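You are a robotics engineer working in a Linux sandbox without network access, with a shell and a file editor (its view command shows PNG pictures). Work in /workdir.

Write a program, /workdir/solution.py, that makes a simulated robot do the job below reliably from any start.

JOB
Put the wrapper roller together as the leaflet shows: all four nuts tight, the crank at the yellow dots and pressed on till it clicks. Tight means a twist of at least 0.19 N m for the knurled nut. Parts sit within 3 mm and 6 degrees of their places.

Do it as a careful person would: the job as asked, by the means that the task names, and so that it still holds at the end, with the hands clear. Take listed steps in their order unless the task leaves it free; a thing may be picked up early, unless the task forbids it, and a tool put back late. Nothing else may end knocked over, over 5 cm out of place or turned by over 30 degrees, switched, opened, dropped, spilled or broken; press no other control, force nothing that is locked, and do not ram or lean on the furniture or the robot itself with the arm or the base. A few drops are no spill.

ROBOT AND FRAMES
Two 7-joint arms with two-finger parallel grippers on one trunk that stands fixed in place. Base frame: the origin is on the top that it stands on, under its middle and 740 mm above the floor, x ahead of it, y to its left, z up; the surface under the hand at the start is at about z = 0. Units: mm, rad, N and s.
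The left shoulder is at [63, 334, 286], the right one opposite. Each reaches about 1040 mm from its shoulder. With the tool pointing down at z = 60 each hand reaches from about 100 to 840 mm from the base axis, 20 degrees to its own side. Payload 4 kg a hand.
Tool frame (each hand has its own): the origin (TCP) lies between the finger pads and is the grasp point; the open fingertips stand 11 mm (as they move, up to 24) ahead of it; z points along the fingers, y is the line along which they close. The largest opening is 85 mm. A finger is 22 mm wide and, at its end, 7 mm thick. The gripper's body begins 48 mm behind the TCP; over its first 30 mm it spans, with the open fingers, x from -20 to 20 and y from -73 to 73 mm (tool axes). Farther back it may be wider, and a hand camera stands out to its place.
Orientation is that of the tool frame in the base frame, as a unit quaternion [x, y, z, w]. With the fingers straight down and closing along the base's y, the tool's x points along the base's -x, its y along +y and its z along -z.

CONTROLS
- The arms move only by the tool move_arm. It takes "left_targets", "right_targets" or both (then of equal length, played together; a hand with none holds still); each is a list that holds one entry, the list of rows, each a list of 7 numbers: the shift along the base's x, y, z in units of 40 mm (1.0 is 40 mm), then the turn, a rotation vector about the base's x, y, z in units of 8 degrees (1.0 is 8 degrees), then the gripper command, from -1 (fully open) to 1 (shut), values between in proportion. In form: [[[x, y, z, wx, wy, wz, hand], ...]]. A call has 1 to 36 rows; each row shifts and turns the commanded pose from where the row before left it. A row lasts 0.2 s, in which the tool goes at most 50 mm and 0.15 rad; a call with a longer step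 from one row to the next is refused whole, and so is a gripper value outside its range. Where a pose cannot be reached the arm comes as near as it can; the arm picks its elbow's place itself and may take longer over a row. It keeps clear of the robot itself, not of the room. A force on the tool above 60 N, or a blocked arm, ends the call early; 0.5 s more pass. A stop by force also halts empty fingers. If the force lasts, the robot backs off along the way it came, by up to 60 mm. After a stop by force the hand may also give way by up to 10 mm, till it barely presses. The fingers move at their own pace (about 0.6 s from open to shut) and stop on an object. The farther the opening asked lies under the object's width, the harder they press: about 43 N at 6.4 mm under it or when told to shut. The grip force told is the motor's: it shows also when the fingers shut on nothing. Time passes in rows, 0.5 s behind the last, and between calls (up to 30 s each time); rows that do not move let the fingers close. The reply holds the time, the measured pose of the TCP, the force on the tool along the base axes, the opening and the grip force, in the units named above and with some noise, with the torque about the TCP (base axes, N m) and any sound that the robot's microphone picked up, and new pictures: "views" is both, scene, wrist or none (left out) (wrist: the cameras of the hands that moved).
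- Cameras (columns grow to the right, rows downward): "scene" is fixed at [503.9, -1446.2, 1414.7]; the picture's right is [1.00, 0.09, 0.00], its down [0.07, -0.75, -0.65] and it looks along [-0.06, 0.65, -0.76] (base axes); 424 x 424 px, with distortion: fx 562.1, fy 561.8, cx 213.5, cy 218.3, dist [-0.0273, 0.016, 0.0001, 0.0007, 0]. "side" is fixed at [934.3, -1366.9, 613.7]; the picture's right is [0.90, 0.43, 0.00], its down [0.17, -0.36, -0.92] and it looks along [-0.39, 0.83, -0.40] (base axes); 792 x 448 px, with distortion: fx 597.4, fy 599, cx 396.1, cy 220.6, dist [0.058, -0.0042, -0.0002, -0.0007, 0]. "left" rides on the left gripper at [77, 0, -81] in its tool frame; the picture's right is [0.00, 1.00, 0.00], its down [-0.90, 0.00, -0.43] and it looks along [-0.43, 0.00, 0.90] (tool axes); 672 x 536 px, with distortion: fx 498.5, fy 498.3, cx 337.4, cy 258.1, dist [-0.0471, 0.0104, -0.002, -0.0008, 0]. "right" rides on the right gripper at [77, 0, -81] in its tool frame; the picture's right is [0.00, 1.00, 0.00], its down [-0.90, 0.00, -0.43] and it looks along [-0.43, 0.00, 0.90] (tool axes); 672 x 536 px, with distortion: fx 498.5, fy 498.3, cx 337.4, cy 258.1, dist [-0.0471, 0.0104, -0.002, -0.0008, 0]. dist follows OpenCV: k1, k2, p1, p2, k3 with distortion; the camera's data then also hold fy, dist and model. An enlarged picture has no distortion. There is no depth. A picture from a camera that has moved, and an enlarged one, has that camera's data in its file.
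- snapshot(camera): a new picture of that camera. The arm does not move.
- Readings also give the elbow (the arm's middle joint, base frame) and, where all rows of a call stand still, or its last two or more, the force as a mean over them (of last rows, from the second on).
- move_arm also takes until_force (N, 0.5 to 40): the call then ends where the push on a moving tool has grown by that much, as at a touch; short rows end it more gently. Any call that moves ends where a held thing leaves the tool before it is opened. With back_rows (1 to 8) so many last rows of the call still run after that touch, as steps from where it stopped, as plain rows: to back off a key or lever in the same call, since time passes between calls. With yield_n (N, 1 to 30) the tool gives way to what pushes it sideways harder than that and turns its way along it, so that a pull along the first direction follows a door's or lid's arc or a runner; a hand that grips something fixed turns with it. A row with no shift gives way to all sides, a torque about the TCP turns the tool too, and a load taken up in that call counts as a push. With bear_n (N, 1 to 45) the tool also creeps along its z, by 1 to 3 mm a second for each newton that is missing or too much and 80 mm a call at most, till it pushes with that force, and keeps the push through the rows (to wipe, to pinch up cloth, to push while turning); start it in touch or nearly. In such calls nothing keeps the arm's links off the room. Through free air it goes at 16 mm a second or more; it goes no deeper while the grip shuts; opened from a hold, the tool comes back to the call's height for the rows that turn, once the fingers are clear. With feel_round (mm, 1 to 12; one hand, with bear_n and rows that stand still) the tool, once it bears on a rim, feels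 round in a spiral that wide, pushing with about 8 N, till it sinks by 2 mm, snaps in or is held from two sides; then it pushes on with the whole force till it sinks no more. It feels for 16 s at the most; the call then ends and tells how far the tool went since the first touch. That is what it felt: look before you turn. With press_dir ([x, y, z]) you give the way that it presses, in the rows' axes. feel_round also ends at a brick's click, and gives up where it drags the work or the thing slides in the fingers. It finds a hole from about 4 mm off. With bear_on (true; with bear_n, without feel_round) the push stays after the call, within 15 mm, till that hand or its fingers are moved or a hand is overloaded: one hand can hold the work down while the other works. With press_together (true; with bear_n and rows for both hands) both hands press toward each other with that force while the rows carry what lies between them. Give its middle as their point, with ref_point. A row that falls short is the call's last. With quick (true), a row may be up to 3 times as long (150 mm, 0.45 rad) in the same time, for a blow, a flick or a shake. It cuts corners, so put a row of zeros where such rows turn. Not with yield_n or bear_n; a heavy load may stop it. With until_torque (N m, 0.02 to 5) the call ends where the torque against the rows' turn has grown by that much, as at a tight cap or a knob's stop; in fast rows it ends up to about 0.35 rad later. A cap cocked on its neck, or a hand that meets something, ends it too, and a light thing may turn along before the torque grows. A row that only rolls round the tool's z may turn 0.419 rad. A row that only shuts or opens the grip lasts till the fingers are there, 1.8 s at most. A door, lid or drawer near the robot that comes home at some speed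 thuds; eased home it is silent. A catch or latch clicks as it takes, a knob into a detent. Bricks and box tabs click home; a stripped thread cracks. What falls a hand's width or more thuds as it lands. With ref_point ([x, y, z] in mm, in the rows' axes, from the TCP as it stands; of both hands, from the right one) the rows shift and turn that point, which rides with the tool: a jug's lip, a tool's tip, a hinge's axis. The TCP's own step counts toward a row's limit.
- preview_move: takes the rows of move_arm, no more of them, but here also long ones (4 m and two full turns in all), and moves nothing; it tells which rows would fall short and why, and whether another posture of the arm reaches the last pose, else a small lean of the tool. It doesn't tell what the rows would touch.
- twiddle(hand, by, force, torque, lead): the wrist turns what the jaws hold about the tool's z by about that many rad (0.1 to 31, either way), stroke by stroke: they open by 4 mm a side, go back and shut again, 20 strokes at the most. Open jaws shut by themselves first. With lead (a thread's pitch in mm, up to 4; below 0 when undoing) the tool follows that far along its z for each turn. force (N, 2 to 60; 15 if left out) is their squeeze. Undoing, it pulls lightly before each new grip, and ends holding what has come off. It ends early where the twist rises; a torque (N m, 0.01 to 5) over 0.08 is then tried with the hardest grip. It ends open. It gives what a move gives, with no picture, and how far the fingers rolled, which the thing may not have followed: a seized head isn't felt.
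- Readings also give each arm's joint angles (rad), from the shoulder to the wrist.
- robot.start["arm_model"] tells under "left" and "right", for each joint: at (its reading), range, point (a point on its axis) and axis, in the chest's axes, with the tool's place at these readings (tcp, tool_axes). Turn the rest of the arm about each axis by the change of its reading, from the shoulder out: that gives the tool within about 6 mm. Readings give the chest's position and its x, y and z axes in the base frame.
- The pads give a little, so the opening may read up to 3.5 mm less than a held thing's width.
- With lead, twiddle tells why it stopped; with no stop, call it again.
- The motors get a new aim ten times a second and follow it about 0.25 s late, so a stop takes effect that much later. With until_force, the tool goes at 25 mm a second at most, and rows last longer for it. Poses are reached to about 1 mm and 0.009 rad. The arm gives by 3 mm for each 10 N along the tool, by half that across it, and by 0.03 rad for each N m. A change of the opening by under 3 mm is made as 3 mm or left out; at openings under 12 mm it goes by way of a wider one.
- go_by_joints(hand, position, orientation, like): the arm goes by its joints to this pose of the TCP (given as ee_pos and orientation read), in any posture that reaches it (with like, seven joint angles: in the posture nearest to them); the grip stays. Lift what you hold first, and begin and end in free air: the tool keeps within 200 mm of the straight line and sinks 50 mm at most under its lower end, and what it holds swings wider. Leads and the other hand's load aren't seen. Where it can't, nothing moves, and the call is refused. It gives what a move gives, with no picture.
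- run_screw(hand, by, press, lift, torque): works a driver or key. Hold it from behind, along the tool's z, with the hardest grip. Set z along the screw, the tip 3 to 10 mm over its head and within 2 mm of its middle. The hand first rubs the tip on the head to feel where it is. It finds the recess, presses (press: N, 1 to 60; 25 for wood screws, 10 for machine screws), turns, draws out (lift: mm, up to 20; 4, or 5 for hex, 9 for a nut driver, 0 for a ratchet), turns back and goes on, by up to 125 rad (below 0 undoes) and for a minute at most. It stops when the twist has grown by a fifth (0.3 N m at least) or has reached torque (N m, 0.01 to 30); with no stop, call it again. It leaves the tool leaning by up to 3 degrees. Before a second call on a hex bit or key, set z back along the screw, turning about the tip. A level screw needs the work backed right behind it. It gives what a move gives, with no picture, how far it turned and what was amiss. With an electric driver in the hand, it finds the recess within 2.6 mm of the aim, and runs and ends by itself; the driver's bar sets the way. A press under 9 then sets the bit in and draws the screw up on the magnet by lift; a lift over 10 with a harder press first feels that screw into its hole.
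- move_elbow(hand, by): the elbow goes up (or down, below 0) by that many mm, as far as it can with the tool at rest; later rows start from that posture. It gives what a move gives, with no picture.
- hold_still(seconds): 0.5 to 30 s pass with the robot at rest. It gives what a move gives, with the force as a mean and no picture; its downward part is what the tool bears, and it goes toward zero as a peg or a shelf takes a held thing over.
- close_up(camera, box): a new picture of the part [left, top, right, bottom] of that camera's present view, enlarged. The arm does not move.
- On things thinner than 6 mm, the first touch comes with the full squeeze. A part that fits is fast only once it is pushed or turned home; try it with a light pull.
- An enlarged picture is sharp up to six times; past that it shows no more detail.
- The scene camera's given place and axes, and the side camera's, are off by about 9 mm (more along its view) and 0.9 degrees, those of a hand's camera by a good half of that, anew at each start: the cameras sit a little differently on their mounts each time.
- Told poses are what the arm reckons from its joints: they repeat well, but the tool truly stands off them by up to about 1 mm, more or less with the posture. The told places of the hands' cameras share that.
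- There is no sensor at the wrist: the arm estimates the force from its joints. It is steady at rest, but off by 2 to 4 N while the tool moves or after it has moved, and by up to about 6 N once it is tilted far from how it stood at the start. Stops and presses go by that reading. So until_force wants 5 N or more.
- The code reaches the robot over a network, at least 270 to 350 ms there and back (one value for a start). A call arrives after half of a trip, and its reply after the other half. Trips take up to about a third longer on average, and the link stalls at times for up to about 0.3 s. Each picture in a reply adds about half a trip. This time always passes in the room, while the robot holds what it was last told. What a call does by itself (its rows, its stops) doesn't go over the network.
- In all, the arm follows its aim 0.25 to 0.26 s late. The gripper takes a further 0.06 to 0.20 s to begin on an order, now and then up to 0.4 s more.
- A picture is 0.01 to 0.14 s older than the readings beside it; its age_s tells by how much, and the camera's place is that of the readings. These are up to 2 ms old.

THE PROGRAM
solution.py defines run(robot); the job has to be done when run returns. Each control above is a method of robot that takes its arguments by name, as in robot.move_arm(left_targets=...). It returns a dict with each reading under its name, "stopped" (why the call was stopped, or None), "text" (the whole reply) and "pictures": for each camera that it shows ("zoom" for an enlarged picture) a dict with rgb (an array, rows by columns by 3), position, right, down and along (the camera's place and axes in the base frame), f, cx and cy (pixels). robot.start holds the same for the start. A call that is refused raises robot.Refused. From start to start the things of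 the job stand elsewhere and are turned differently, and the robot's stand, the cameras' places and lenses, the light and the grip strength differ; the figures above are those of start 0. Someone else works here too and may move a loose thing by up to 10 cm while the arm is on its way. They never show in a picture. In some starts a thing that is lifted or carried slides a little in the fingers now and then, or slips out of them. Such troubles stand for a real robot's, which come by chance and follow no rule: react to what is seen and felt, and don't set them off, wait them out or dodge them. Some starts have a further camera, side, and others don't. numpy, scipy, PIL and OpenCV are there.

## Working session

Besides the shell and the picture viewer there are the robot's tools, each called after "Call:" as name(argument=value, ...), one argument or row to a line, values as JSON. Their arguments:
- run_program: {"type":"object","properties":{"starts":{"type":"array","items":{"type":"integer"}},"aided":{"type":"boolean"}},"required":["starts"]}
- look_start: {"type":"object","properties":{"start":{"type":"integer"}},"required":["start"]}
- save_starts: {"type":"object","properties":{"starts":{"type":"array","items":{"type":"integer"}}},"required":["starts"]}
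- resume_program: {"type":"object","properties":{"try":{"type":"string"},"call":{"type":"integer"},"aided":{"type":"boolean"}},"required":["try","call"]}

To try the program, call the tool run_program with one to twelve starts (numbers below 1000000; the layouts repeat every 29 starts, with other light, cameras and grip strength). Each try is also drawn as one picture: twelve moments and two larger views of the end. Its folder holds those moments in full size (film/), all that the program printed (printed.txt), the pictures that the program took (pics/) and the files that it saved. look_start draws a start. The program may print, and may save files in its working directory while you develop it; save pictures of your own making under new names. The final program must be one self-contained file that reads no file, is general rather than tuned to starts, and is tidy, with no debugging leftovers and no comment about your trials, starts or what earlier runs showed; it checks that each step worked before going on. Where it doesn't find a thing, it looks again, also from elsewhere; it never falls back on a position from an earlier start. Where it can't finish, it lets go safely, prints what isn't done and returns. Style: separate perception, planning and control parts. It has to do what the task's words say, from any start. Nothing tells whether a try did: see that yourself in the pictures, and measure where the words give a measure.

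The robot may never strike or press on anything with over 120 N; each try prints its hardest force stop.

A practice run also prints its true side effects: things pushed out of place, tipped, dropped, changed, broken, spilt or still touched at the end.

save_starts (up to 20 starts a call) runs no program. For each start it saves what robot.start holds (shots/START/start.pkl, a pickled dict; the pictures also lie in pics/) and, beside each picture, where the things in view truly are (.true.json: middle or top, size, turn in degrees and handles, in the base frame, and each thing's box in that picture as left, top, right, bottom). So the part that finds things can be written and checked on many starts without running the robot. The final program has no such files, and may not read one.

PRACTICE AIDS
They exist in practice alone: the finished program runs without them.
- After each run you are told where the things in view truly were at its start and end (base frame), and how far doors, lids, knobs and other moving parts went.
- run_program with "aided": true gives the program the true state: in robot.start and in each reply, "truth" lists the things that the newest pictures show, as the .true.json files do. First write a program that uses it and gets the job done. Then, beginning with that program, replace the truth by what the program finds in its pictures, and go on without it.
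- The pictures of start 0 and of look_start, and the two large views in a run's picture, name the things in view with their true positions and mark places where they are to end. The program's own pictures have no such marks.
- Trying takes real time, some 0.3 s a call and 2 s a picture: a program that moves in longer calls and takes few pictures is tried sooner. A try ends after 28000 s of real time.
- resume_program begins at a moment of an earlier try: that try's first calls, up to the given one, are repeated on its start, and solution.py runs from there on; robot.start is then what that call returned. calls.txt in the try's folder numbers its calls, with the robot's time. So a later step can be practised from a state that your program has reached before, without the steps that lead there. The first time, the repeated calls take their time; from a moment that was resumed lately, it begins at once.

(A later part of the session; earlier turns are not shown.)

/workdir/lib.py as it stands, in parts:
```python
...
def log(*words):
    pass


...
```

Call:
run_program(
  starts=[0,5,9,11,25,28,2002,2003,2004,2005,2007,2008],
  aided=true,
)

```text
start 0: the program ran to its end; ended at 2029 s after 772 calls; force stops 0; side effects: none; picture: runs/032_start0/film.png
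truly, at the start (base frame, mm): side frame middle [199.0, -267.0, 44.0], turned -66.0 degrees; bridge bar middle [250.0, -424.0, 6.0], turned 71.0 degrees; bearing block middle [234.0, 2.0, 17.0], turned 18.0 degrees; bearing block middle [334.0, 26.0, 17.0], turned -132.0 degrees; dough ramp middle [299.0, -93.0, 29.0], turned 23.0 degrees; side frame middle [461.0, -403.0, 44.0], turned -42.0 degrees; bridge bar middle [335.0, -475.0, 6.0], turned -105.0 degrees; bearing block middle [854.0, -282.0, 17.0], turned -141.0 degrees; bearing block middle [592.0, -487.0, 17.0], turned 48.0 degrees; dough ramp middle [572.0, -368.0, 29.0], turned -56.0 degrees; drive roller middle [492.0, -182.0, 29.0], turned 44.0 degrees; pressure roller middle [536.0, -126.0, 29.0], turned 44.0 degrees; knurled nut middle [187.0, -174.0, 7.0], turned -84.0 degrees; knurled nut middle [76.0, -40.0, 7.0], turned -166.0 degrees; knurled nut middle [558.0, -576.0, 7.0], turned 87.0 degrees; knurled nut middle [461.0, -558.0, 7.0], turned 43.0 degrees
truly, at the end (base frame, mm): side frame middle [453.0, -339.0, 58.0], turned -45.0 degrees; bridge bar middle [453.0, -339.0, 108.0], turned -45.0 degrees; bearing block middle [333.0, -218.0, 85.0], turned -45.0 degrees; bearing block middle [453.0, -339.0, 52.0], turned 135.0 degrees; dough ramp middle [431.0, -241.0, 43.0], turned 135.0 degrees; side frame middle [333.0, -219.0, 58.0], turned 135.0 degrees; bridge bar middle [332.0, -219.0, 108.0], turned -45.0 degrees; bearing block middle [453.0, -339.0, 85.0], turned -45.0 degrees; bearing block middle [333.0, -219.0, 52.0], turned 135.0 degrees; dough ramp middle [354.0, -318.0, 43.0], turned -45.0 degrees; drive roller middle [398.0, -284.0, 62.0], turned -135.0 degrees; pressure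 roller middle [391.0, -276.0, 95.0], turned 45.0 degrees; knurled nut middle [431.0, -361.0, 121.0], turned 174.0 degrees; knurled nut middle [474.0, -318.0, 121.0], turned 103.0 degrees; knurled nut middle [354.0, -198.0, 121.0], turned 20.0 degrees; knurled nut middle [311.0, -240.0, 121.0], turned -57.0 degrees

start 5: the program ran to its end; ended at 2410 s after 965 calls; force stops 0; side effects: none; picture: runs/032_start5/film.png
truly, at the start (base frame, mm): side frame middle [228.0, -135.0, 44.0], turned -47.0 degrees; bridge bar middle [83.0, -208.0, 6.0], turned -127.0 degrees; bearing block middle [137.0, -280.0, 17.0], turned -6.0 degrees; bearing block middle [204.0, -30.0, 17.0], turned 148.0 degrees; dough ramp middle [287.0, -6.0, 29.0], turned -41.0 degrees; side frame middle [458.0, -415.0, 44.0], turned -54.0 degrees; bridge bar middle [332.0, -412.0, 6.0], turned -128.0 degrees; bearing block middle [595.0, -255.0, 17.0], turned 43.0 degrees; bearing block middle [760.0, -273.0, 17.0], turned 140.0 degrees; dough ramp middle [563.0, -343.0, 29.0], turned -25.0 degrees; drive roller middle [449.0, -136.0, 29.0], turned 44.0 degrees; pressure roller middle [492.0, -80.0, 29.0], turned 44.0 degrees; knurled nut middle [3.0, -211.0, 7.0], turned 158.0 degrees; knurled nut middle [194.0, 129.0, 7.0], turned -52.0 degrees; knurled nut middle [461.0, -598.0, 7.0], turned -149.0 degrees; knurled nut middle [526.0, -455.0, 7.0], turned -16.0 degrees
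truly, at the end (base frame, mm): side frame middle [296.0, -184.0, 58.0], turned -45.0 degrees; bridge bar middle [417.0, -304.0, 108.0], turned -45.0 degrees; bearing block middle [296.0, -184.0, 85.0], turned -45.0 degrees; bearing block middle [296.0, -184.0, 52.0], turned 135.0 degrees; dough ramp middle [318.0, -283.0, 43.0], turned -45.0 degrees; side frame middle [417.0, -303.0, 58.0], turned -44.0 degrees; bridge bar middle [298.0, -184.0, 108.0], turned -45.0 degrees; bearing block middle [418.0, -304.0, 85.0], turned 136.0 degrees; bearing block middle [417.0, -304.0, 52.0], turned 135.0 degrees; dough ramp middle [396.0, -205.0, 43.0], turned 135.0 degrees; drive roller middle [361.0, -248.0, 62.0], turned -135.0 degrees; pressure roller middle [353.0, -240.0, 95.0], turned 46.0 degrees; knurled nut middle [438.0, -283.0, 121.0], turned 67.0 degrees; knurled nut middle [396.0, -325.0, 121.0], turned -123.0 degrees; knurled nut middle [318.0, -163.0, 121.0], turned 136.0 degrees; knurled nut middle [276.0, -205.0, 121.0], turned 123.0 degrees

start 9: the program ran to its end; ended at 752 s after 401 calls; force stops 0; side effects: none; picture: runs/032_start9/film.png
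truly, at the start (base frame, mm): side frame middle [235.0, -148.0, 44.0], turned -56.0 degrees; bridge bar middle [298.0, -28.0, 6.0], turned -150.0 degrees; bearing block middle [172.0, -310.0, 17.0], turned 29.0 degrees; bearing block middle [42.0, -105.0, 17.0], turned 117.0 degrees; dough ramp middle [62.0, -208.0, 29.0], turned 43.0 degrees; side frame middle [416.0, -461.0, 44.0], turned -25.0 degrees; bridge bar middle [750.0, -279.0, 6.0], turned -119.0 degrees; bearing block middle [506.0, -600.0, 17.0], turned 112.0 degrees; bearing block middle [318.0, -520.0, 17.0], turned 118.0 degrees; dough ramp middle [552.0, -312.0, 29.0], turned 58.0 degrees; drive roller middle [414.0, -188.0, 29.0], turned 47.0 degrees; pressure roller middle [454.0, -130.0, 29.0], turned 47.0 degrees; knurled nut middle [167.0, -124.0, 7.0], turned -101.0 degrees; knurled nut middle [220.0, 3.0, 7.0], turned -173.0 degrees; knurled nut middle [288.0, -616.0, 7.0], turned -62.0 degrees; knurled nut middle [619.0, -489.0, 7.0], turned 43.0 degrees
truly, at the end (base frame, mm): side frame middle [382.0, -340.0, 58.0], turned -45.0 degrees; bridge bar middle [298.0, -28.0, 6.0], turned -150.0 degrees; bearing block middle [382.0, -341.0, 53.0], turned -45.0 degrees; bearing block middle [260.0, -219.0, 86.0], turned 135.0 degrees; dough ramp middle [62.0, -208.0, 29.0], turned 43.0 degrees; side frame middle [261.0, -219.0, 58.0], turned 135.0 degrees; bridge bar middle [750.0, -279.0, 6.0], turned -119.0 degrees; bearing block middle [260.0, -219.0, 53.0], turned -45.0 degrees; bearing block middle [354.0, -272.0, 31.0], turned -89.0 degrees; dough ramp middle [552.0, -312.0, 29.0], turned 58.0 degrees; drive roller middle [322.0, -282.0, 62.0], turned 44.0 degrees; pressure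 roller middle [454.0, -130.0, 29.0], turned 47.0 degrees; knurled nut middle [167.0, -124.0, 7.0], turned -101.0 degrees; knurled nut middle [220.0, 3.0, 7.0], turned -173.0 degrees; knurled nut middle [288.0, -616.0, 7.0], turned -62.0 degrees; knurled nut middle [619.0, -489.0, 7.0], turned 43.0 degrees
FAILED Setback(Setback('no block can be gripped'))

start 11: the program ran to its end; ended at 2120 s after 810 calls; force stops 0; side effects: none; picture: runs/032_start11/film.png
truly, at the start (base frame, mm): side frame middle [176.0, -287.0, 44.0], turned -33.0 degrees; bridge bar middle [303.0, -477.0, 6.0], turned -89.0 degrees; bearing block middle [87.0, -72.0, 17.0], turned 138.0 degrees; bearing block middle [151.0, -42.0, 17.0], turned 61.0 degrees; dough ramp middle [261.0, -8.0, 29.0], turned -54.0 degrees; side frame middle [377.0, -509.0, 44.0], turned -39.0 degrees; bridge bar middle [759.0, -440.0, 6.0], turned -152.0 degrees; bearing block middle [573.0, -514.0, 17.0], turned -2.0 degrees; bearing block middle [269.0, -571.0, 17.0], turned 100.0 degrees; dough ramp middle [606.0, -427.0, 29.0], turned 112.0 degrees; drive roller middle [474.0, -246.0, 29.0], turned 38.0 degrees; pressure roller middle [523.0, -194.0, 29.0], turned 38.0 degrees; knurled nut middle [130.0, -253.0, 7.0], turned 68.0 degrees; knurled nut middle [168.0, 90.0, 7.0], turned 56.0 degrees; knurled nut middle [533.0, -629.0, 7.0], turned -38.0 degrees; knurled nut middle [512.0, -482.0, 7.0], turned -87.0 degrees
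truly, at the end (base frame, mm): side frame middle [418.0, -374.0, 58.0], turned -45.0 degrees; bridge bar middle [417.0, -374.0, 108.0], turned 135.0 degrees; bearing block middle [418.0, -375.0, 85.0], turned -45.0 degrees; bearing block middle [418.0, -375.0, 52.0], turned -45.0 degrees; dough ramp middle [396.0, -275.0, 43.0], turned 135.0 degrees; side frame middle [297.0, -255.0, 58.0], turned -45.0 degrees; bridge bar middle [297.0, -254.0, 108.0], turned 135.0 degrees; bearing block middle [297.0, -254.0, 85.0], turned 135.0 degrees; bearing block middle [297.0, -254.0, 52.0], turned 135.0 degrees; dough ramp middle [318.0, -353.0, 43.0], turned -45.0 degrees; drive roller middle [362.0, -319.0, 62.0], turned -135.0 degrees; pressure roller middle [353.0, -311.0, 95.0], turned 45.0 degrees; knurled nut middle [438.0, -353.0, 121.0], turned -28.0 degrees; knurled nut middle [396.0, -396.0, 121.0], turned -16.0 degrees; knurled nut middle [318.0, -233.0, 121.0], turned -80.0 degrees; knurled nut middle [276.0, -276.0, 121.0], turned 172.0 degrees

start 25: the program ran to its end; ended at 1999 s after 720 calls; force stops 0; side effects: none; picture: runs/032_start25/film.png
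truly, at the start (base frame, mm): side frame middle [81.0, -190.0, 44.0], turned -20.0 degrees; bridge bar middle [4.0, -260.0, 6.0], turned -50.0 degrees; bearing block middle [290.0, 99.0, 17.0], turned 176.0 degrees; bearing block middle [94.0, 174.0, 17.0], turned -40.0 degrees; dough ramp middle [215.0, 60.0, 29.0], turned -47.0 degrees; side frame middle [196.0, -321.0, 44.0], turned -29.0 degrees; bridge bar middle [481.0, -472.0, 6.0], turned -47.0 degrees; bearing block middle [403.0, -382.0, 17.0], turned 13.0 degrees; bearing block middle [527.0, -137.0, 17.0], turned -138.0 degrees; dough ramp middle [525.0, -265.0, 29.0], turned -49.0 degrees; drive roller middle [369.0, -77.0, 29.0], turned 47.0 degrees; pressure roller middle [410.0, -19.0, 29.0], turned 47.0 degrees; knurled nut middle [115.0, -110.0, 7.0], turned 143.0 degrees; knurled nut middle [136.0, -51.0, 7.0], turned 139.0 degrees; knurled nut middle [522.0, -345.0, 7.0], turned -162.0 degrees; knurled nut middle [572.0, -367.0, 7.0], turned -27.0 degrees
truly, at the end (base frame, mm): side frame middle [226.0, -113.0, 58.0], turned -45.0 degrees; bridge bar middle [347.0, -233.0, 108.0], turned 135.0 degrees; bearing block middle [226.0, -112.0, 85.0], turned 135.0 degrees; bearing block middle [346.0, -233.0, 85.0], turned -45.0 degrees; dough ramp middle [247.0, -212.0, 43.0], turned -45.0 degrees; side frame middle [347.0, -233.0, 58.0], turned -45.0 degrees; bridge bar middle [226.0, -112.0, 108.0], turned 135.0 degrees; bearing block middle [226.0, -112.0, 52.0], turned -45.0 degrees; bearing block middle [346.0, -233.0, 52.0], turned 135.0 degrees; dough ramp middle [325.0, -134.0, 43.0], turned 135.0 degrees; drive roller middle [291.0, -177.0, 62.0], turned -135.0 degrees; pressure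 roller middle [283.0, -170.0, 95.0], turned 45.0 degrees; knurled nut middle [368.0, -212.0, 121.0], turned 61.0 degrees; knurled nut middle [325.0, -255.0, 121.0], turned 120.0 degrees; knurled nut middle [247.0, -92.0, 121.0], turned 118.0 degrees; knurled nut middle [205.0, -134.0, 121.0], turned -82.0 degrees

start 28: the program ran to its end; ended at 2173 s after 838 calls; force stops 0; side effects: none; picture: runs/032_start28/film.png
truly, at the start (base frame, mm): side frame middle [147.0, -98.0, 44.0], turned -58.0 degrees; bridge bar middle [207.0, -408.0, 6.0], turned 144.0 degrees; bearing block middle [272.0, 73.0, 17.0], turned 50.0 degrees; bearing block middle [80.0, -244.0, 17.0], turned 114.0 degrees; dough ramp middle [194.0, 28.0, 29.0], turned 163.0 degrees; side frame middle [305.0, -438.0, 44.0], turned -48.0 degrees; bridge bar middle [440.0, -402.0, 6.0], turned 21.0 degrees; bearing block middle [686.0, -336.0, 17.0], turned 169.0 degrees; bearing block middle [422.0, -499.0, 17.0], turned 19.0 degrees; dough ramp middle [496.0, -333.0, 29.0], turned -29.0 degrees; drive roller middle [385.0, -148.0, 29.0], turned 48.0 degrees; pressure roller middle [425.0, -90.0, 29.0], turned 48.0 degrees; knurled nut middle [55.0, -190.0, 7.0], turned -42.0 degrees; knurled nut middle [100.0, -26.0, 7.0], turned 116.0 degrees; knurled nut middle [445.0, -568.0, 7.0], turned 177.0 degrees; knurled nut middle [563.0, -437.0, 7.0], turned -152.0 degrees
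truly, at the end (base frame, mm): side frame middle [347.0, -304.0, 58.0], turned -45.0 degrees; bridge bar middle [347.0, -304.0, 108.0], turned 135.0 degrees; bearing block middle [225.0, -183.0, 52.0], turned -45.0 degrees; bearing block middle [347.0, -304.0, 85.0], turned -45.0 degrees; dough ramp middle [326.0, -205.0, 43.0], turned 135.0 degrees; side frame middle [226.0, -184.0, 58.0], turned -45.0 degrees; bridge bar middle [225.0, -184.0, 108.0], turned 135.0 degrees; bearing block middle [225.0, -183.0, 85.0], turned 135.0 degrees; bearing block middle [346.0, -304.0, 52.0], turned 135.0 degrees; dough ramp middle [248.0, -284.0, 43.0], turned -45.0 degrees; drive roller middle [291.0, -248.0, 62.0], turned -135.0 degrees; pressure roller middle [282.0, -240.0, 95.0], turned 45.0 degrees; knurled nut middle [325.0, -325.0, 121.0], turned -135.0 degrees; knurled nut middle [368.0, -283.0, 121.0], turned 42.0 degrees; knurled nut middle [247.0, -163.0, 121.0], turned 132.0 degrees; knurled nut middle [205.0, -205.0, 121.0], turned 135.0 degrees

start 2002: the program ran to its end; ended at 704 s after 336 calls; force stops 0; side effects: none; picture: runs/032_start2002/film.png
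truly, at the start (base frame, mm): side frame middle [185.0, -221.0, 44.0], turned -51.0 degrees; bridge bar middle [263.0, -385.0, 6.0], turned -4.0 degrees; bearing block middle [211.0, -57.0, 17.0], turned -107.0 degrees; bearing block middle [35.0, -235.0, 17.0], turned 72.0 degrees; dough ramp middle [309.0, 7.0, 29.0], turned 40.0 degrees; side frame middle [500.0, -383.0, 44.0], turned -78.0 degrees; bridge bar middle [490.0, -489.0, 6.0], turned 125.0 degrees; bearing block middle [585.0, -355.0, 17.0], turned -147.0 degrees; bearing block middle [630.0, -252.0, 17.0], turned 48.0 degrees; dough ramp middle [550.0, -602.0, 29.0], turned -131.0 degrees; drive roller middle [460.0, -153.0, 29.0], turned 48.0 degrees; pressure roller middle [499.0, -94.0, 29.0], turned 48.0 degrees; knurled nut middle [67.0, -147.0, 7.0], turned 62.0 degrees; knurled nut middle [221.0, -133.0, 7.0], turned 168.0 degrees; knurled nut middle [438.0, -473.0, 7.0], turned -66.0 degrees; knurled nut middle [671.0, -382.0, 7.0], turned 59.0 degrees
truly, at the end (base frame, mm): side frame middle [185.0, -221.0, 44.0], turned -51.0 degrees; bridge bar middle [263.0, -385.0, 6.0], turned -4.0 degrees; bearing block middle [208.0, -56.0, 17.0], turned -100.0 degrees; bearing block middle [35.0, -235.0, 17.0], turned 72.0 degrees; dough ramp middle [262.0, 34.0, 29.0], turned 150.0 degrees; side frame middle [500.0, -383.0, 44.0], turned -78.0 degrees; bridge bar middle [545.0, -505.0, 6.0], turned 132.0 degrees; bearing block middle [585.0, -355.0, 17.0], turned -147.0 degrees; bearing block middle [634.0, -438.0, 17.0], turned 179.0 degrees; dough ramp middle [135.0, -174.0, 29.0], turned -110.0 degrees; drive roller middle [461.0, -154.0, 29.0], turned 48.0 degrees; pressure roller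 middle [499.0, -94.0, 29.0], turned 48.0 degrees; knurled nut middle [63.0, -147.0, 7.0], turned 68.0 degrees; knurled nut middle [221.0, -133.0, 7.0], turned 168.0 degrees; knurled nut middle [438.0, -473.0, 7.0], turned -66.0 degrees; knurled nut middle [402.0, -581.0, 7.0], turned -64.0 degrees

start 2003: the program ran to its end; ended at 281 s after 143 calls; force stops 0; side effects: none; picture: runs/032_start2003/film.png
truly, at the start (base frame, mm): side frame middle [228.0, -485.0, 44.0], turned -52.0 degrees; bridge bar middle [86.0, -443.0, 6.0], turned -119.0 degrees; bearing block middle [192.0, -441.0, 17.0], turned -13.0 degrees; bearing block middle [394.0, -137.0, 17.0], turned -23.0 degrees; dough ramp middle [208.0, -262.0, 29.0], turned -62.0 degrees; side frame middle [319.0, -569.0, 44.0], turned -27.0 degrees; bridge bar middle [396.0, -673.0, 6.0], turned -81.0 degrees; bearing block middle [633.0, -392.0, 17.0], turned 150.0 degrees; bearing block middle [452.0, -607.0, 17.0], turned 154.0 degrees; dough ramp middle [615.0, -515.0, 29.0], turned 104.0 degrees; drive roller middle [476.0, -313.0, 29.0], turned 46.0 degrees; pressure roller middle [517.0, -256.0, 29.0], turned 46.0 degrees; knurled nut middle [75.0, -187.0, 7.0], turned -121.0 degrees; knurled nut middle [207.0, -31.0, 7.0], turned 170.0 degrees; knurled nut middle [476.0, -717.0, 7.0], turned 112.0 degrees; knurled nut middle [518.0, -691.0, 7.0], turned -137.0 degrees
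truly, at the end (base frame, mm): side frame middle [228.0, -485.0, 44.0], turned -52.0 degrees; bridge bar middle [86.0, -443.0, 6.0], turned -119.0 degrees; bearing block middle [192.0, -441.0, 17.0], turned -13.0 degrees; bearing block middle [394.0, -137.0, 17.0], turned -23.0 degrees; dough ramp middle [208.0, -262.0, 29.0], turned -62.0 degrees; side frame middle [488.0, -521.0, 44.0], turned -120.0 degrees; bridge bar middle [396.0, -673.0, 6.0], turned -81.0 degrees; bearing block middle [633.0, -392.0, 17.0], turned 150.0 degrees; bearing block middle [452.0, -607.0, 17.0], turned 154.0 degrees; dough ramp middle [615.0, -515.0, 29.0], turned 104.0 degrees; drive roller middle [476.0, -313.0, 29.0], turned 46.0 degrees; pressure roller middle [517.0, -256.0, 29.0], turned 46.0 degrees; knurled nut middle [75.0, -187.0, 7.0], turned -121.0 degrees; knurled nut middle [207.0, -31.0, 7.0], turned 170.0 degrees; knurled nut middle [476.0, -717.0, 7.0], turned 112.0 degrees; knurled nut middle [518.0, -691.0, 7.0], turned -137.0 degrees

start 2004: the program ran to its end; ended at 658 s after 334 calls; force stops 0; side effects: none; picture: runs/032_start2004/film.png
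truly, at the start (base frame, mm): side frame middle [232.0, -142.0, 44.0], turned -41.0 degrees; bridge bar middle [235.0, -16.0, 6.0], turned -76.0 degrees; bearing block middle [221.0, -367.0, 17.0], turned 21.0 degrees; bearing block middle [94.0, -178.0, 17.0], turned 47.0 degrees; dough ramp middle [308.0, 57.0, 29.0], turned 136.0 degrees; side frame middle [447.0, -418.0, 44.0], turned -75.0 degrees; bridge bar middle [399.0, -515.0, 6.0], turned -142.0 degrees; bearing block middle [601.0, -247.0, 17.0], turned 76.0 degrees; bearing block middle [623.0, -373.0, 17.0], turned 86.0 degrees; dough ramp middle [530.0, -368.0, 29.0], turned -50.0 degrees; drive roller middle [458.0, -151.0, 29.0], turned 45.0 degrees; pressure roller middle [500.0, -94.0, 29.0], turned 45.0 degrees; knurled nut middle [207.0, -93.0, 7.0], turned -67.0 degrees; knurled nut middle [137.0, 49.0, 7.0], turned 128.0 degrees; knurled nut middle [458.0, -506.0, 7.0], turned -114.0 degrees; knurled nut middle [606.0, -478.0, 7.0], turned -59.0 degrees
truly, at the end (base frame, mm): side frame middle [232.0, -142.0, 44.0], turned -41.0 degrees; bridge bar middle [239.0, -48.0, 6.0], turned -30.0 degrees; bearing block middle [221.0, -367.0, 17.0], turned 21.0 degrees; bearing block middle [94.0, -178.0, 17.0], turned 47.0 degrees; dough ramp middle [341.0, -44.0, 29.0], turned -99.0 degrees; side frame middle [607.0, -262.0, 44.0], turned 90.0 degrees; bridge bar middle [399.0, -515.0, 6.0], turned -142.0 degrees; bearing block middle [563.0, -347.0, 17.0], turned 132.0 degrees; bearing block middle [623.0, -373.0, 17.0], turned 86.0 degrees; dough ramp middle [531.0, -367.0, 29.0], turned -46.0 degrees; drive roller middle [458.0, -151.0, 29.0], turned 44.0 degrees; pressure roller middle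 [500.0, -94.0, 29.0], turned 45.0 degrees; knurled nut middle [207.0, -93.0, 7.0], turned -67.0 degrees; knurled nut middle [137.0, 49.0, 7.0], turned 128.0 degrees; knurled nut middle [421.0, -508.0, 7.0], turned -169.0 degrees; knurled nut middle [499.0, -492.0, 7.0], turned -88.0 degrees

start 2005: the program ran to its end; ended at 632 s after 320 calls; force stops 0; side effects: none; picture: runs/032_start2005/film.png
truly, at the start (base frame, mm): side frame middle [245.0, -152.0, 44.0], turned -53.0 degrees; bridge bar middle [305.0, 52.0, 6.0], turned -168.0 degrees; bearing block middle [200.0, -278.0, 17.0], turned 80.0 degrees; bearing block middle [167.0, -84.0, 17.0], turned -2.0 degrees; dough ramp middle [281.0, -17.0, 29.0], turned -44.0 degrees; side frame middle [495.0, -389.0, 44.0], turned -45.0 degrees; bridge bar middle [486.0, -305.0, 6.0], turned -51.0 degrees; bearing block middle [327.0, -410.0, 17.0], turned 67.0 degrees; bearing block middle [577.0, -315.0, 17.0], turned -132.0 degrees; dough ramp middle [704.0, -400.0, 29.0], turned -134.0 degrees; drive roller middle [448.0, -143.0, 29.0], turned 51.0 degrees; pressure roller middle [484.0, -83.0, 29.0], turned 51.0 degrees; knurled nut middle [114.0, -172.0, 7.0], turned 79.0 degrees; knurled nut middle [240.0, -89.0, 7.0], turned -118.0 degrees; knurled nut middle [476.0, -473.0, 7.0], turned 27.0 degrees; knurled nut middle [485.0, -546.0, 7.0], turned -100.0 degrees
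truly, at the end (base frame, mm): side frame middle [245.0, -152.0, 44.0], turned -53.0 degrees; bridge bar middle [305.0, 52.0, 6.0], turned -168.0 degrees; bearing block middle [200.0, -278.0, 17.0], turned 80.0 degrees; bearing block middle [167.0, -84.0, 17.0], turned -2.0 degrees; dough ramp middle [602.0, -444.0, 20.0], turned 58.0 degrees; side frame middle [389.0, -532.0, 44.0], turned 0.0 degrees; bridge bar middle [486.0, -304.0, 6.0], turned -51.0 degrees; bearing block middle [327.0, -410.0, 17.0], turned 67.0 degrees; bearing block middle [536.0, -381.0, 17.0], turned -128.0 degrees; dough ramp middle [709.0, -403.0, 29.0], turned -130.0 degrees; drive roller middle [448.0, -143.0, 29.0], turned 51.0 degrees; pressure roller middle [484.0, -83.0, 29.0], turned 51.0 degrees; knurled nut middle [114.0, -172.0, 7.0], turned 79.0 degrees; knurled nut middle [240.0, -89.0, 7.0], turned -118.0 degrees; knurled nut middle [466.0, -642.0, 7.0], turned -26.0 degrees; knurled nut middle [485.0, -546.0, 7.0], turned -100.0 degrees

start 2007: the program ran to its end; ended at 612 s after 309 calls; force stops 0; side effects: none; picture: runs/032_start2007/film.png
truly, at the start (base frame, mm): side frame middle [220.0, -189.0, 44.0], turned -38.0 degrees; bridge bar middle [174.0, -114.0, 6.0], turned -47.0 degrees; bearing block middle [68.0, -211.0, 17.0], turned -110.0 degrees; bearing block middle [93.0, -16.0, 17.0], turned 153.0 degrees; dough ramp middle [322.0, 4.0, 29.0], turned 179.0 degrees; side frame middle [445.0, -403.0, 44.0], turned -77.0 degrees; bridge bar middle [538.0, -476.0, 6.0], turned -106.0 degrees; bearing block middle [189.0, -280.0, 17.0], turned 65.0 degrees; bearing block middle [686.0, -417.0, 17.0], turned 136.0 degrees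; dough ramp middle [580.0, -296.0, 29.0], turned -129.0 degrees; drive roller middle [458.0, -151.0, 29.0], turned 45.0 degrees; pressure roller middle [500.0, -94.0, 29.0], turned 45.0 degrees; knurled nut middle [129.0, -190.0, 7.0], turned -147.0 degrees; knurled nut middle [172.0, 0.0, 7.0], turned -103.0 degrees; knurled nut middle [430.0, -644.0, 7.0], turned 35.0 degrees; knurled nut middle [643.0, -450.0, 7.0], turned 23.0 degrees
truly, at the end (base frame, mm): side frame middle [220.0, -189.0, 44.0], turned -38.0 degrees; bridge bar middle [174.0, -114.0, 6.0], turned -47.0 degrees; bearing block middle [68.0, -211.0, 17.0], turned -110.0 degrees; bearing block middle [93.0, -16.0, 17.0], turned 153.0 degrees; dough ramp middle [322.0, 4.0, 29.0], turned 179.0 degrees; side frame middle [436.0, -534.0, 44.0], turned -120.0 degrees; bridge bar middle [444.0, -486.0, 6.0], turned 38.0 degrees; bearing block middle [189.0, -280.0, 17.0], turned 65.0 degrees; bearing block middle [686.0, -417.0, 17.0], turned 136.0 degrees; dough ramp middle [547.0, -368.0, 29.0], turned 75.0 degrees; drive roller middle [458.0, -151.0, 29.0], turned 45.0 degrees; pressure roller middle [500.0, -94.0, 29.0], turned 45.0 degrees; knurled nut middle [129.0, -190.0, 7.0], turned -147.0 degrees; knurled nut middle [209.0, 56.0, 7.0], turned -108.0 degrees; knurled nut middle [399.0, -629.0, 7.0], turned -148.0 degrees; knurled nut middle [643.0, -450.0, 7.0], turned 23.0 degrees

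start 2008: the program ran to its end; ended at 1782 s after 743 calls; force stops 0; side effects: none; picture: runs/032_start2008/film.png
truly, at the start (base frame, mm): side frame middle [195.0, -123.0, 44.0], turned -62.0 degrees; bridge bar middle [190.0, -320.0, 6.0], turned 21.0 degrees; bearing block middle [360.0, -23.0, 17.0], turned 26.0 degrees; bearing block middle [176.0, -59.0, 17.0], turned 40.0 degrees; dough ramp middle [200.0, 115.0, 29.0], turned 108.0 degrees; side frame middle [408.0, -384.0, 44.0], turned -45.0 degrees; bridge bar middle [574.0, -581.0, 6.0], turned -164.0 degrees; bearing block middle [413.0, -443.0, 17.0], turned 44.0 degrees; bearing block middle [493.0, -364.0, 17.0], turned -106.0 degrees; dough ramp middle [583.0, -279.0, 29.0], turned -125.0 degrees; drive roller middle [457.0, -149.0, 29.0], turned 45.0 degrees; pressure roller middle [499.0, -92.0, 29.0], turned 45.0 degrees; knurled nut middle [91.0, -226.0, 7.0], turned 89.0 degrees; knurled nut middle [112.0, 38.0, 7.0], turned 87.0 degrees; knurled nut middle [556.0, -419.0, 7.0], turned 90.0 degrees; knurled nut middle [534.0, -512.0, 7.0], turned 29.0 degrees
truly, at the end (base frame, mm): side frame middle [192.0, -125.0, 44.0], turned -63.0 degrees; bridge bar middle [190.0, -320.0, 6.0], turned 21.0 degrees; bearing block middle [360.0, -23.0, 17.0], turned 26.0 degrees; bearing block middle [176.0, -59.0, 17.0], turned 40.0 degrees; dough ramp middle [583.0, -436.0, 29.0], turned 90.0 degrees; side frame middle [408.0, -384.0, 44.0], turned -45.0 degrees; bridge bar middle [446.0, -585.0, 6.0], turned 66.0 degrees; bearing block middle [480.0, -511.0, 17.0], turned -76.0 degrees; bearing block middle [493.0, -364.0, 17.0], turned -106.0 degrees; dough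 ramp middle [240.0, -51.0, 20.0], turned -49.0 degrees; drive roller middle [457.0, -149.0, 29.0], turned 45.0 degrees; pressure roller middle [499.0, -92.0, 29.0], turned 45.0 degrees; knurled nut middle [91.0, -226.0, 7.0], turned 89.0 degrees; knurled nut middle [112.0, 38.0, 7.0], turned 87.0 degrees; knurled nut middle [413.0, -464.0, 7.0], turned 51.0 degrees; knurled nut middle [458.0, -566.0, 12.0], turned -27.0 degrees
```

```bash
cd /workdir; cat > ev.sh <<'EOF'
#!/bin/bash
# ev.sh RUN starts... : the events of some tries
r=$1; shift
for s in "$@"; do echo "== $s"; grep -E "STEP|BENCH|LOST|SETBACK|fallen|put down|RELAY|hop|preview|CHAOS|Error|NUDGE|crank hangs" runs/${r}_start$s/log.txt | awk '/^STEP/{s=$0;next} {if(s!="")print s; s=""; print}' | sed 's/ would fall short: row [0-9, ]*(/ /; s/ (1 is at the shoulder)//; s/; short by.*//; s/  */ /g' | cut -c1-130 | uniq -c | sed 's/^ *1 //' | head -${N:-40}; done
EOF
chmod +x ev.sh; ./ev.sh 032 0 5 9 11 25 28
```

```text
== 0
STEP dotted frame call 83
LOST the frame slipped out of the fingers
 fallen frame 0.81 [ 241.7 -246.49 44.04] [-0. 0. 1.]
STEP upper dotted block call 303
 RELAY block right [ 470.95 -470.39 16.5 ]
 put down block [ 470.95 -470.39 16.5 ] [0. 0. 1.] True [-0.53 -1. 0.13]
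STEP crank call 669
LOST the crank slipped out of the fingers
 fallen crank 0.6 [ 617.15 -372.14 9.5 ] [0.04 1. 0.01]
 crank hangs 12.22 [ 1.24 -0.32 -0.05]
 crank hangs -2.76 [0.85 0.6 0.03]
== 5
STEP lower plain block call 111
LOST the block slipped out of the fingers
 fallen block 0.72 [ 348.59 -140.98 31.14] [0.01 1. 0.02]
STEP upper plain block call 249
 RELAY block right [ 435.98 -484.06 16.5 ]
 put down block [ 435.98 -484.06 16.5 ] [0. 0. 1.] True [ 0.83 -0.11 0.93]
STEP upper dotted block call 317
 RELAY block right [ 435.98 -484.06 16.5 ]
 put down block [ 435.98 -484.06 16.5 ] [0. 0. 1.] False [ 0.47 -0.99 0.14]
LOST the block was left to tip over
 fallen block 0.77 [ 448.81 -467.97 16.07] [-0. -1. -0.01]
 RELAY block right [ 535.13 -533.25 16.5 ]
 put down block [ 535.13 -533.25 16.5 ] [0. 0. 1.] True [ 0.83 -0.4 -0.71]
STEP dotted bar call 483
 RELAY bar right [ 411.31 -508.89 6. ]
 preview right hand row 20: joint 6, 7 at its end
 preview right hand row 19: joint 6, 7 at its end
 put down bar [ 411.31 -508.89 6. ] [ 0. 0. -1.] True [0.44 0.01 0.54]
STEP front ramp call 699
LOST the ramp slipped out of the fingers
 fallen ramp 0.97 [ 248.83 -362.75 15.99] [ 0. 0.48 -0.88]
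STEP back ramp call 769
 RELAY ramp right [ 460.81 -508.73 66. ]
LOST the ramp is not where it was
 fallen ramp 0.97 [ 248.91 -362.42 16.29] [-0. 0.48 -0.88]
 RELAY ramp right [ 460.81 -508.73 66. ]
 put down ramp [ 460.81 -508.73 66. ] [1. 0. 0.] True [-0.24 -0. 1.06]
 RELAY ramp right [ 510.31 -508.58 29. ]
 put down ramp [ 510.31 -508.58 29. ] [0. 0. 1.] True [-0.65 1.7 -0.39]
STEP crank call 878
LOST the fingers missed the crank
 crank hangs 9.85 [-0.27 0.12 -0.05]
 crank hangs -2.78 [-0.88 0.79 0.38]
== 9
STEP lower plain block call 118
LOST the block slipped out of the fingers
 fallen block 0.55 [ 354.3 -270.98 30.15] [ 0. 0.02 -1. ]
STEP lower dotted block call 187
 RELAY block right [ 426.25 -543.48 16.5 ]
 put down block [ 426.25 -543.48 16.5 ] [0. 0. 1.] True [-0.32 0.42 1.77]
STEP upper plain block call 304
 RELAY block right [ 426.25 -543.48 16.5 ]
 preview right hand row 31: joint 6, 7 at its end
 put down block [ 426.25 -543.48 16.5 ] [0. 0. 1.] False [-0.9 -2.13 3.7 ]
LOST the block was left to tip over
 hop True [ 1.66 -0.69 2.6 1.57 -0.42 1.4 -0.95] [-0.08 0.35 0.51 1.68 0.01 1.15 -1.53]
 fallen block 0.76 [ 426.05 -543.76 16.16] [ 0.01 -0.01 1. ]
STEP upper dotted block call 401
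     24 SETBACK no block can be gripped
 log('STEP',step.name,'call',robot.n); job.do(step); save(job,robot,str(i+1))
== 11
STEP upper dotted block call 272
 RELAY block right [ 435.5 -654.58 16.5 ]
LOST the block slipped out of the fingers
 fallen block 0.64 [233.36 -31.41 12.86] [ 1. 0. -0.01]
 RELAY block right [ 435.19 -555.58 16.5 ]
 put down block [ 435.19 -555.58 16.5 ] [0. 0. 1.] False [ 1.17 0.17 -0.15]
LOST the block was left to tip over
 fallen block 0.85 [ 426.63 -569.87 16.04] [-0.01 0. 1. ]
STEP back ramp call 650
SETBACK the ramp lies otherwise than thought
LOST the ramp slipped out of the fingers
 fallen ramp 0.94 [286.41 -43.95 30.26] [ 0. -0.01 1. ]
STEP crank call 727
 crank hangs 12.09 [ 0.9 -0.1 -0.02]
 crank hangs -1.38 [0.72 0.71 0.38]
== 25
STEP upper dotted block call 241
SETBACK the block lies otherwise than thought
STEP dotted bar call 344
 RELAY bar right [ 462.94 -462.49 6. ]
 hop False [ 2.58 0.46 -1.24 2.21 0.34 1.62 -0.26] [ 2.58 0.46 -1.24 2.21 0.34 1.62 -0.26]
SETBACK there is no way to a free spot
 put down bar [ 462.94 -462.49 6. ] [0. 0. 1.] True [ 0.66 -0.12 0.08]
STEP crank call 638
 crank hangs 12.25 [ 0.38 0.09 -0.04]
 crank hangs 8.13 [0.29 0.47 0.22]
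 crank hangs -1.22 [0.01 1.14 0.27]
== 28
STEP lower dotted block call 181
SETBACK the right arm does not come down
STEP upper plain block call 266
LOST the block slipped out of the fingers
 fallen block 0.74 [ 685.59 -336.27 17.18] [0. 0. 1.]
STEP upper dotted block call 333
 RELAY block left [191.08 -62.8 16.5 ]
      2 SETBACK the left arm did not get there (None)
 put down block [166.24 -87.45 16.5 ] [0. 0. 1.] True [0.14 0.49 0.24]
STEP back ramp call 682
LOST the ramp is not where it was
STEP crank call 723
LOST the crank slipped out of the fingers
 fallen crank 0.1 [ 656.05 -189.02 101.13] [-0.33 0.68 -0.66]
 fallen crank 0.74 [ 616.42 -285.82 10.18] [-0. 1. -0.02]
 crank hangs 9.73 [-1.21 -0.03 -0.02]
 crank hangs -1.41 [-0.9 0.55 0.19]
```

```bash
cd /workdir; N=45 ./ev.sh 032 2002 2003 2004 2005 2007 | grep -v preview
```

```text
== 2002
BENCH 0 ramp call 47
 fallen ramp 0.9 [312.17 -41.87 20.85] [ 0. -1. -0.]
 RELAY w 55 to [1. 0. 0.] tip 0.0
 put down ramp [238.11 60.52 66. ] [1. 0. 0.] True [-0.8 -0.41 -0.61]
 fallen ramp 0.85 [226.5 70.16 65.98] [ 1. -0. -0.]
 RELAY w 40 to [0. 0. 1.] tip 0.0
 put down ramp [262.75 35.66 29. ] [0. 0. 1.] False [-0.74 -0.53 1.02]
LOST the ramp was left to tip over
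 fallen ramp 0.9 [262.28 33.62 29.78] [0.01 0.01 1. ]
BENCH DONE ramp
BENCH 1 nut call 152
 fallen nut 0.77 [ 417.03 -497.97 7.17] [-0.01 -0.03 -1. ]
 RELAY w 25 to [0.87 0.5 0. ] tip 21.0
 put down nut [ 408.54 -558.98 12.39] [0.87 0.5 0. ] False [ 0.08 -0.31 2.37]
LOST the nut was left to tip over
 fallen nut 0.84 [ 403.1 -579.79 7.13] [0.07 0.11 0.99]
BENCH DONE nut
BENCH 2 bar call 220
LOST the fingers missed the bar
BENCH DONE bar
BENCH 3 ramp call 239
 fallen ramp 0.85 [ 135.15 -175.31 30.19] [-0. -0.01 1. ]
BENCH DONE ramp
BENCH 4 block call 267
 fallen block 0.75 [ 603.59 -297.9 17.04] [ 0. 1. -0.03]
 RELAY w 26 to [0. 0. 1.] tip 0.0
 put down block [ 631.84 -436.25 16.5 ] [0. 0. 1.] True [ 2.19 -0.08 1.46]
 fallen block 0.75 [ 634.11 -437.37 16.45] [0. 0. 1.]
BENCH DONE block
== 2003
 hop True [ 0.64 -0.23 1.95 1.76 -0.13 1.46 2.03] [-0.25 0.89 -0.05 0.49 -0.05 1.39 0.23]
BENCH 0 nut call 54
SETBACK the nut lies otherwise than thought
BENCH DONE nut
BENCH 1 bar call 59
SETBACK the bar lies otherwise than thought
BENCH DONE bar
BENCH 2 ramp call 64
SETBACK the ramp lies otherwise than thought
BENCH DONE ramp
BENCH 3 block call 69
SETBACK the block lies otherwise than thought
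BENCH DONE block
BENCH 4 frame call 74
 fallen frame 0.86 [ 236.11 -125.71 10.76] [ 1. -0. -0.02]
 RELAY w 28.5 to [0. 0. 1.] tip 0.0
 put down frame [ 488.75 -522.53 44.25] [0. 0. 1.] True [1.14 1.11 0.16]
 fallen frame 0.74 [ 489.08 -520.79 45.77] [0. 0. 1.]
BENCH DONE frame
== 2004
BENCH 0 bar call 92
 fallen bar 0.88 [237.85 -47.53 6.52] [-0.01 -0.01 1. ]
BENCH DONE bar
BENCH 1 ramp call 121
 fallen ramp 0.92 [340.34 -42.93 29.53] [ 0. -0. 1.]
BENCH DONE ramp
BENCH 2 block call 149
 fallen block 0.72 [ 562.44 -346.28 16.47] [-0.01 0.03 1. ]
BENCH DONE block
BENCH 3 frame call 179
 fallen frame 0.9 [ 512.43 -484.16 9.17] [ 1. 0. -0.]
 RELAY w 28.5 to [0. 0. 1.] tip 0.0
 put down frame [ 607.66 -260.92 44.25] [0. 0. 1.] True [ 0.15 -0.42 0.61]
 fallen frame 0.87 [ 606.11 -260.95 44.08] [0. 0. 1.]
BENCH DONE frame
BENCH 4 nut call 248
 fallen nut 0.8 [ 527.85 -490.25 7.43] [-0.07 0.01 -1. ]
 RELAY w 25 to [-0.5 -0.87 0. ] tip 21.0
 put down nut [ 533.24 -533.11 12.39] [-0.5 -0.87 0. ] False [0.48 0.06 1.13]
LOST the nut was left to tip over
 fallen nut 0.81 [ 537.81 -529.3 8.09] [-0.04 -0.12 -0.99]
 RELAY w 25 to [-1. 0. 0.] tip 21.0
LOST the fingers missed the nut
BENCH DONE nut
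== 2005
BENCH 0 ramp call 43
 fallen ramp 0.95 [ 603.94 -445.66 20.43] [ 0. 1. -0.01]
 RELAY w 55 to [-1. 0. 0.] tip 0.0
LOST the fingers missed the ramp
BENCH DONE ramp
BENCH 1 block call 91
LOST the fingers missed the block
BENCH DONE block
BENCH 2 frame call 111
LOST the frame is not where it was
 fallen frame 0.84 [ 449.5 -364.93 16.68] [0.99 0.16 0.01]
 RELAY w 28.5 to [1. 0. 0.] tip 0.0
 put down frame [ 387.62 -533.75 9. ] [1. 0. 0.] True [-0.26 0. 0.13]
 fallen frame 0.83 [ 388.37 -533.98 9.26] [ 1. -0.02 -0. ]
 RELAY w 28.5 to [0. 0. 1.] tip 0.0
 put down frame [ 387.62 -533.75 44.25] [0. 0. 1.] True [1.02 0.88 0.41]
 fallen frame 0.85 [ 390.19 -532.98 44.62] [0. 0. 1.]
BENCH DONE frame
BENCH 3 nut call 212
 fallen nut 0.77 [ 383.11 -376.89 10.49] [-0.71 -0.17 0.69]
 RELAY w 25 to [0. 0. 1.] tip 0.0
 put down nut [ 461.7 -459.33 6.85] [0. 0. 1.] True [-1.18 1.42 -1.61]
 fallen nut 0.78 [ 460.4 -459. 8.58] [-0.08 0.02 -1. ]
 RELAY w 25 to [-1. 0. 0.] tip 21.0
 put down nut [ 486.83 -632.52 12.5 ] [-1. 0. 0.] False [-1.91 2.37 0.59]
LOST the nut was left to tip over
 fallen nut 0.79 [ 468.02 -643.1 7.75] [0.06 0.07 1. ]
BENCH DONE nut
BENCH 4 ramp call 315
SETBACK the ramp lies otherwise than thought
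BENCH DONE ramp
== 2007
BENCH 0 frame call 99
 fallen frame 0.92 [ 424.2 -459.9 8.82] [1. 0.01 0.01]
 RELAY w 28.5 to [0. 0. 1.] tip 0.0
 put down frame [ 434.43 -534.49 44.25] [0. 0. 1.] True [0.65 1.12 0.08]
 fallen frame 0.89 [ 436.03 -533.83 43.76] [ 0. -0. 1.]
BENCH DONE frame
BENCH 1 nut call 163
LOST the fingers missed the nut
BENCH DONE nut
BENCH 2 ramp call 182
 fallen ramp 0.86 [ 547.72 -368.22 29.24] [-0. 0. 1.]
BENCH DONE ramp
BENCH 3 nut call 215
 fallen nut 0.81 [ 487.72 -522.96 6.04] [ 0.02 0.04 -1. ]
 RELAY w 25 to [0.5 0.87 0. ] tip 21.0
 put down nut [ 409.41 -608.65 12.39] [0.5 0.87 0. ] False [-0.85 -0.14 -2.05]
LOST the nut was left to tip over
 fallen nut 0.96 [ 398.84 -628.56 6.58] [-0.05 -0.11 0.99]
BENCH DONE nut
BENCH 4 bar call 280
 fallen bar 0.93 [ 443.55 -486.65 5.76] [-0. 0. 1.]
BENCH DONE bar
```

```bash
cd /workdir; N=200 ./ev.sh 032 2008 | grep -v preview | cut -c1-100 | head -75; tail -12 runs/032_start2003/log.txt | cut -c1-200
```

```text
== 2008
BENCH 0 nut call 47
 fallen nut 0.27 [ 411.9 -347.26 21.55] [ 0.72 -0.62 0.3 ]
 fallen nut 0.76 [ 619.11 -584.13 7.66] [-0.08 -0.03 -1. ]
 RELAY w 25 to [-1. 0. 0.] tip 21.0
 put down nut [ 459.2 -558.97 12.5 ] [-1. 0. 0.] False [-1.1 -0.65 1.47]
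LOST the nut was left to tip over
 fallen nut 0.49 [ 456.11 -567.92 7.44] [-0.09 -0.15 0.99]
 fallen nut 0.5 [ 457. -566.76 12.12] [-0. 1. -0.01]
BENCH NOT FOUND
BENCH FAIL missing nut
BENCH 1 ramp call 224
 fallen ramp 0.92 [241.93 -49.72 19.89] [0. 1. 0.01]
 RELAY w 55 to [1. 0. 0.] tip 0.0
LOST the fingers missed the ramp
BENCH DONE ramp
BENCH 2 nut call 280
 fallen nut 0.75 [ 411.77 -462.84 8.07] [ 0.02 -0.22 0.98]
BENCH NOT FOUND
 RELAY w 25 to [0. 0. 1.] tip 0.0
 put down nut [ 459.16 -509.48 6.85] [0. 0. 1.] False [ 1.63 -1.91 11.78]
LOST the nut was left to tip over
 fallen nut 0.71 [ 411.85 -465.29 6.2 ] [0.07 0.1 0.99]
BENCH NOT FOUND
BENCH FAIL missing nut
BENCH 3 bar call 529
 fallen bar 0.79 [ 542.22 -532.19 9.31] [ 1. -0.03 0.01]
 RELAY w 12.0 to [ 0. 0. -1.] tip 51.0
 put down bar [ 459.2 -558.97 6. ] [ 0. 0. -1.] False [-1.69 -5.49 18.5 ]
LOST the bar was left to tip over
 fallen bar 0.85 [ 445.06 -585.78 6.09] [-0.02 -0. -1. ]
BENCH DONE bar
BENCH 4 ramp call 599
 fallen ramp 0.88 [ 566.32 -405.19 19.38] [0. 1. 0.]
 RELAY w 55 to [-1. 0. 0.] tip 0.0
LOST the fingers missed the ramp
 fallen ramp 0.92 [ 566.32 -406.21 19.25] [-0. 1. -0.]
 RELAY w 58.0 to [-1. 0. 0.] tip 0.0
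 put down ramp [ 533.39 -484.67 66. ] [-1. 0. 0.] True [1.27 1.74 0.16]
 fallen ramp 0.87 [ 534.72 -484.11 65.39] [-1. -0. 0.]
 RELAY w 40 to [0. 0. 1.] tip 0.0
 put down ramp [ 582.85 -435.13 29. ] [0. 0. 1.] True [-0.13 0.13 0.23]
 fallen ramp 0.91 [ 582.12 -436.47 28.85] [ 0. -0. 1.]
BENCH DONE ramp
  examined [-61.02 199.31 -49.81] 90.02
  TRUTH [[228.0, -485.0, 44.0], [237.0, -126.0, 9.0]]
  RELAY w 28.5 to [0. 0. 1.] tip 0.0
  pick frame [ 240.16 -125.81    9.  ] off [ 4.05 -0.1  -0.  ] -0.07 support 0.85 lean 32
  gap 28.7 28.4 [ 3.1 -0.2  2.9]
  load [ 0.03 -0.55  0.22] [-0.54  0.02 -1.28] 0.8 28.3
   stopped stopped in row 7 (right hand): the force on the tool changed by as much as was asked; the commanded pose now lies on the row's line, as far along as the tool got
  put down frame [ 488.75 -522.53   44.25] [0. 0. 1.] True [1.14 1.11 0.16]
  fallen frame 0.74 [ 489.08 -520.79   45.77] [0. 0. 1.]
  examined [ 191.94 -195.77  -14.56] 75.72
  TRUTH [[228.0, -485.0, 44.0], [488.0, -521.0, 44.0]]
BENCH DONE frame
```

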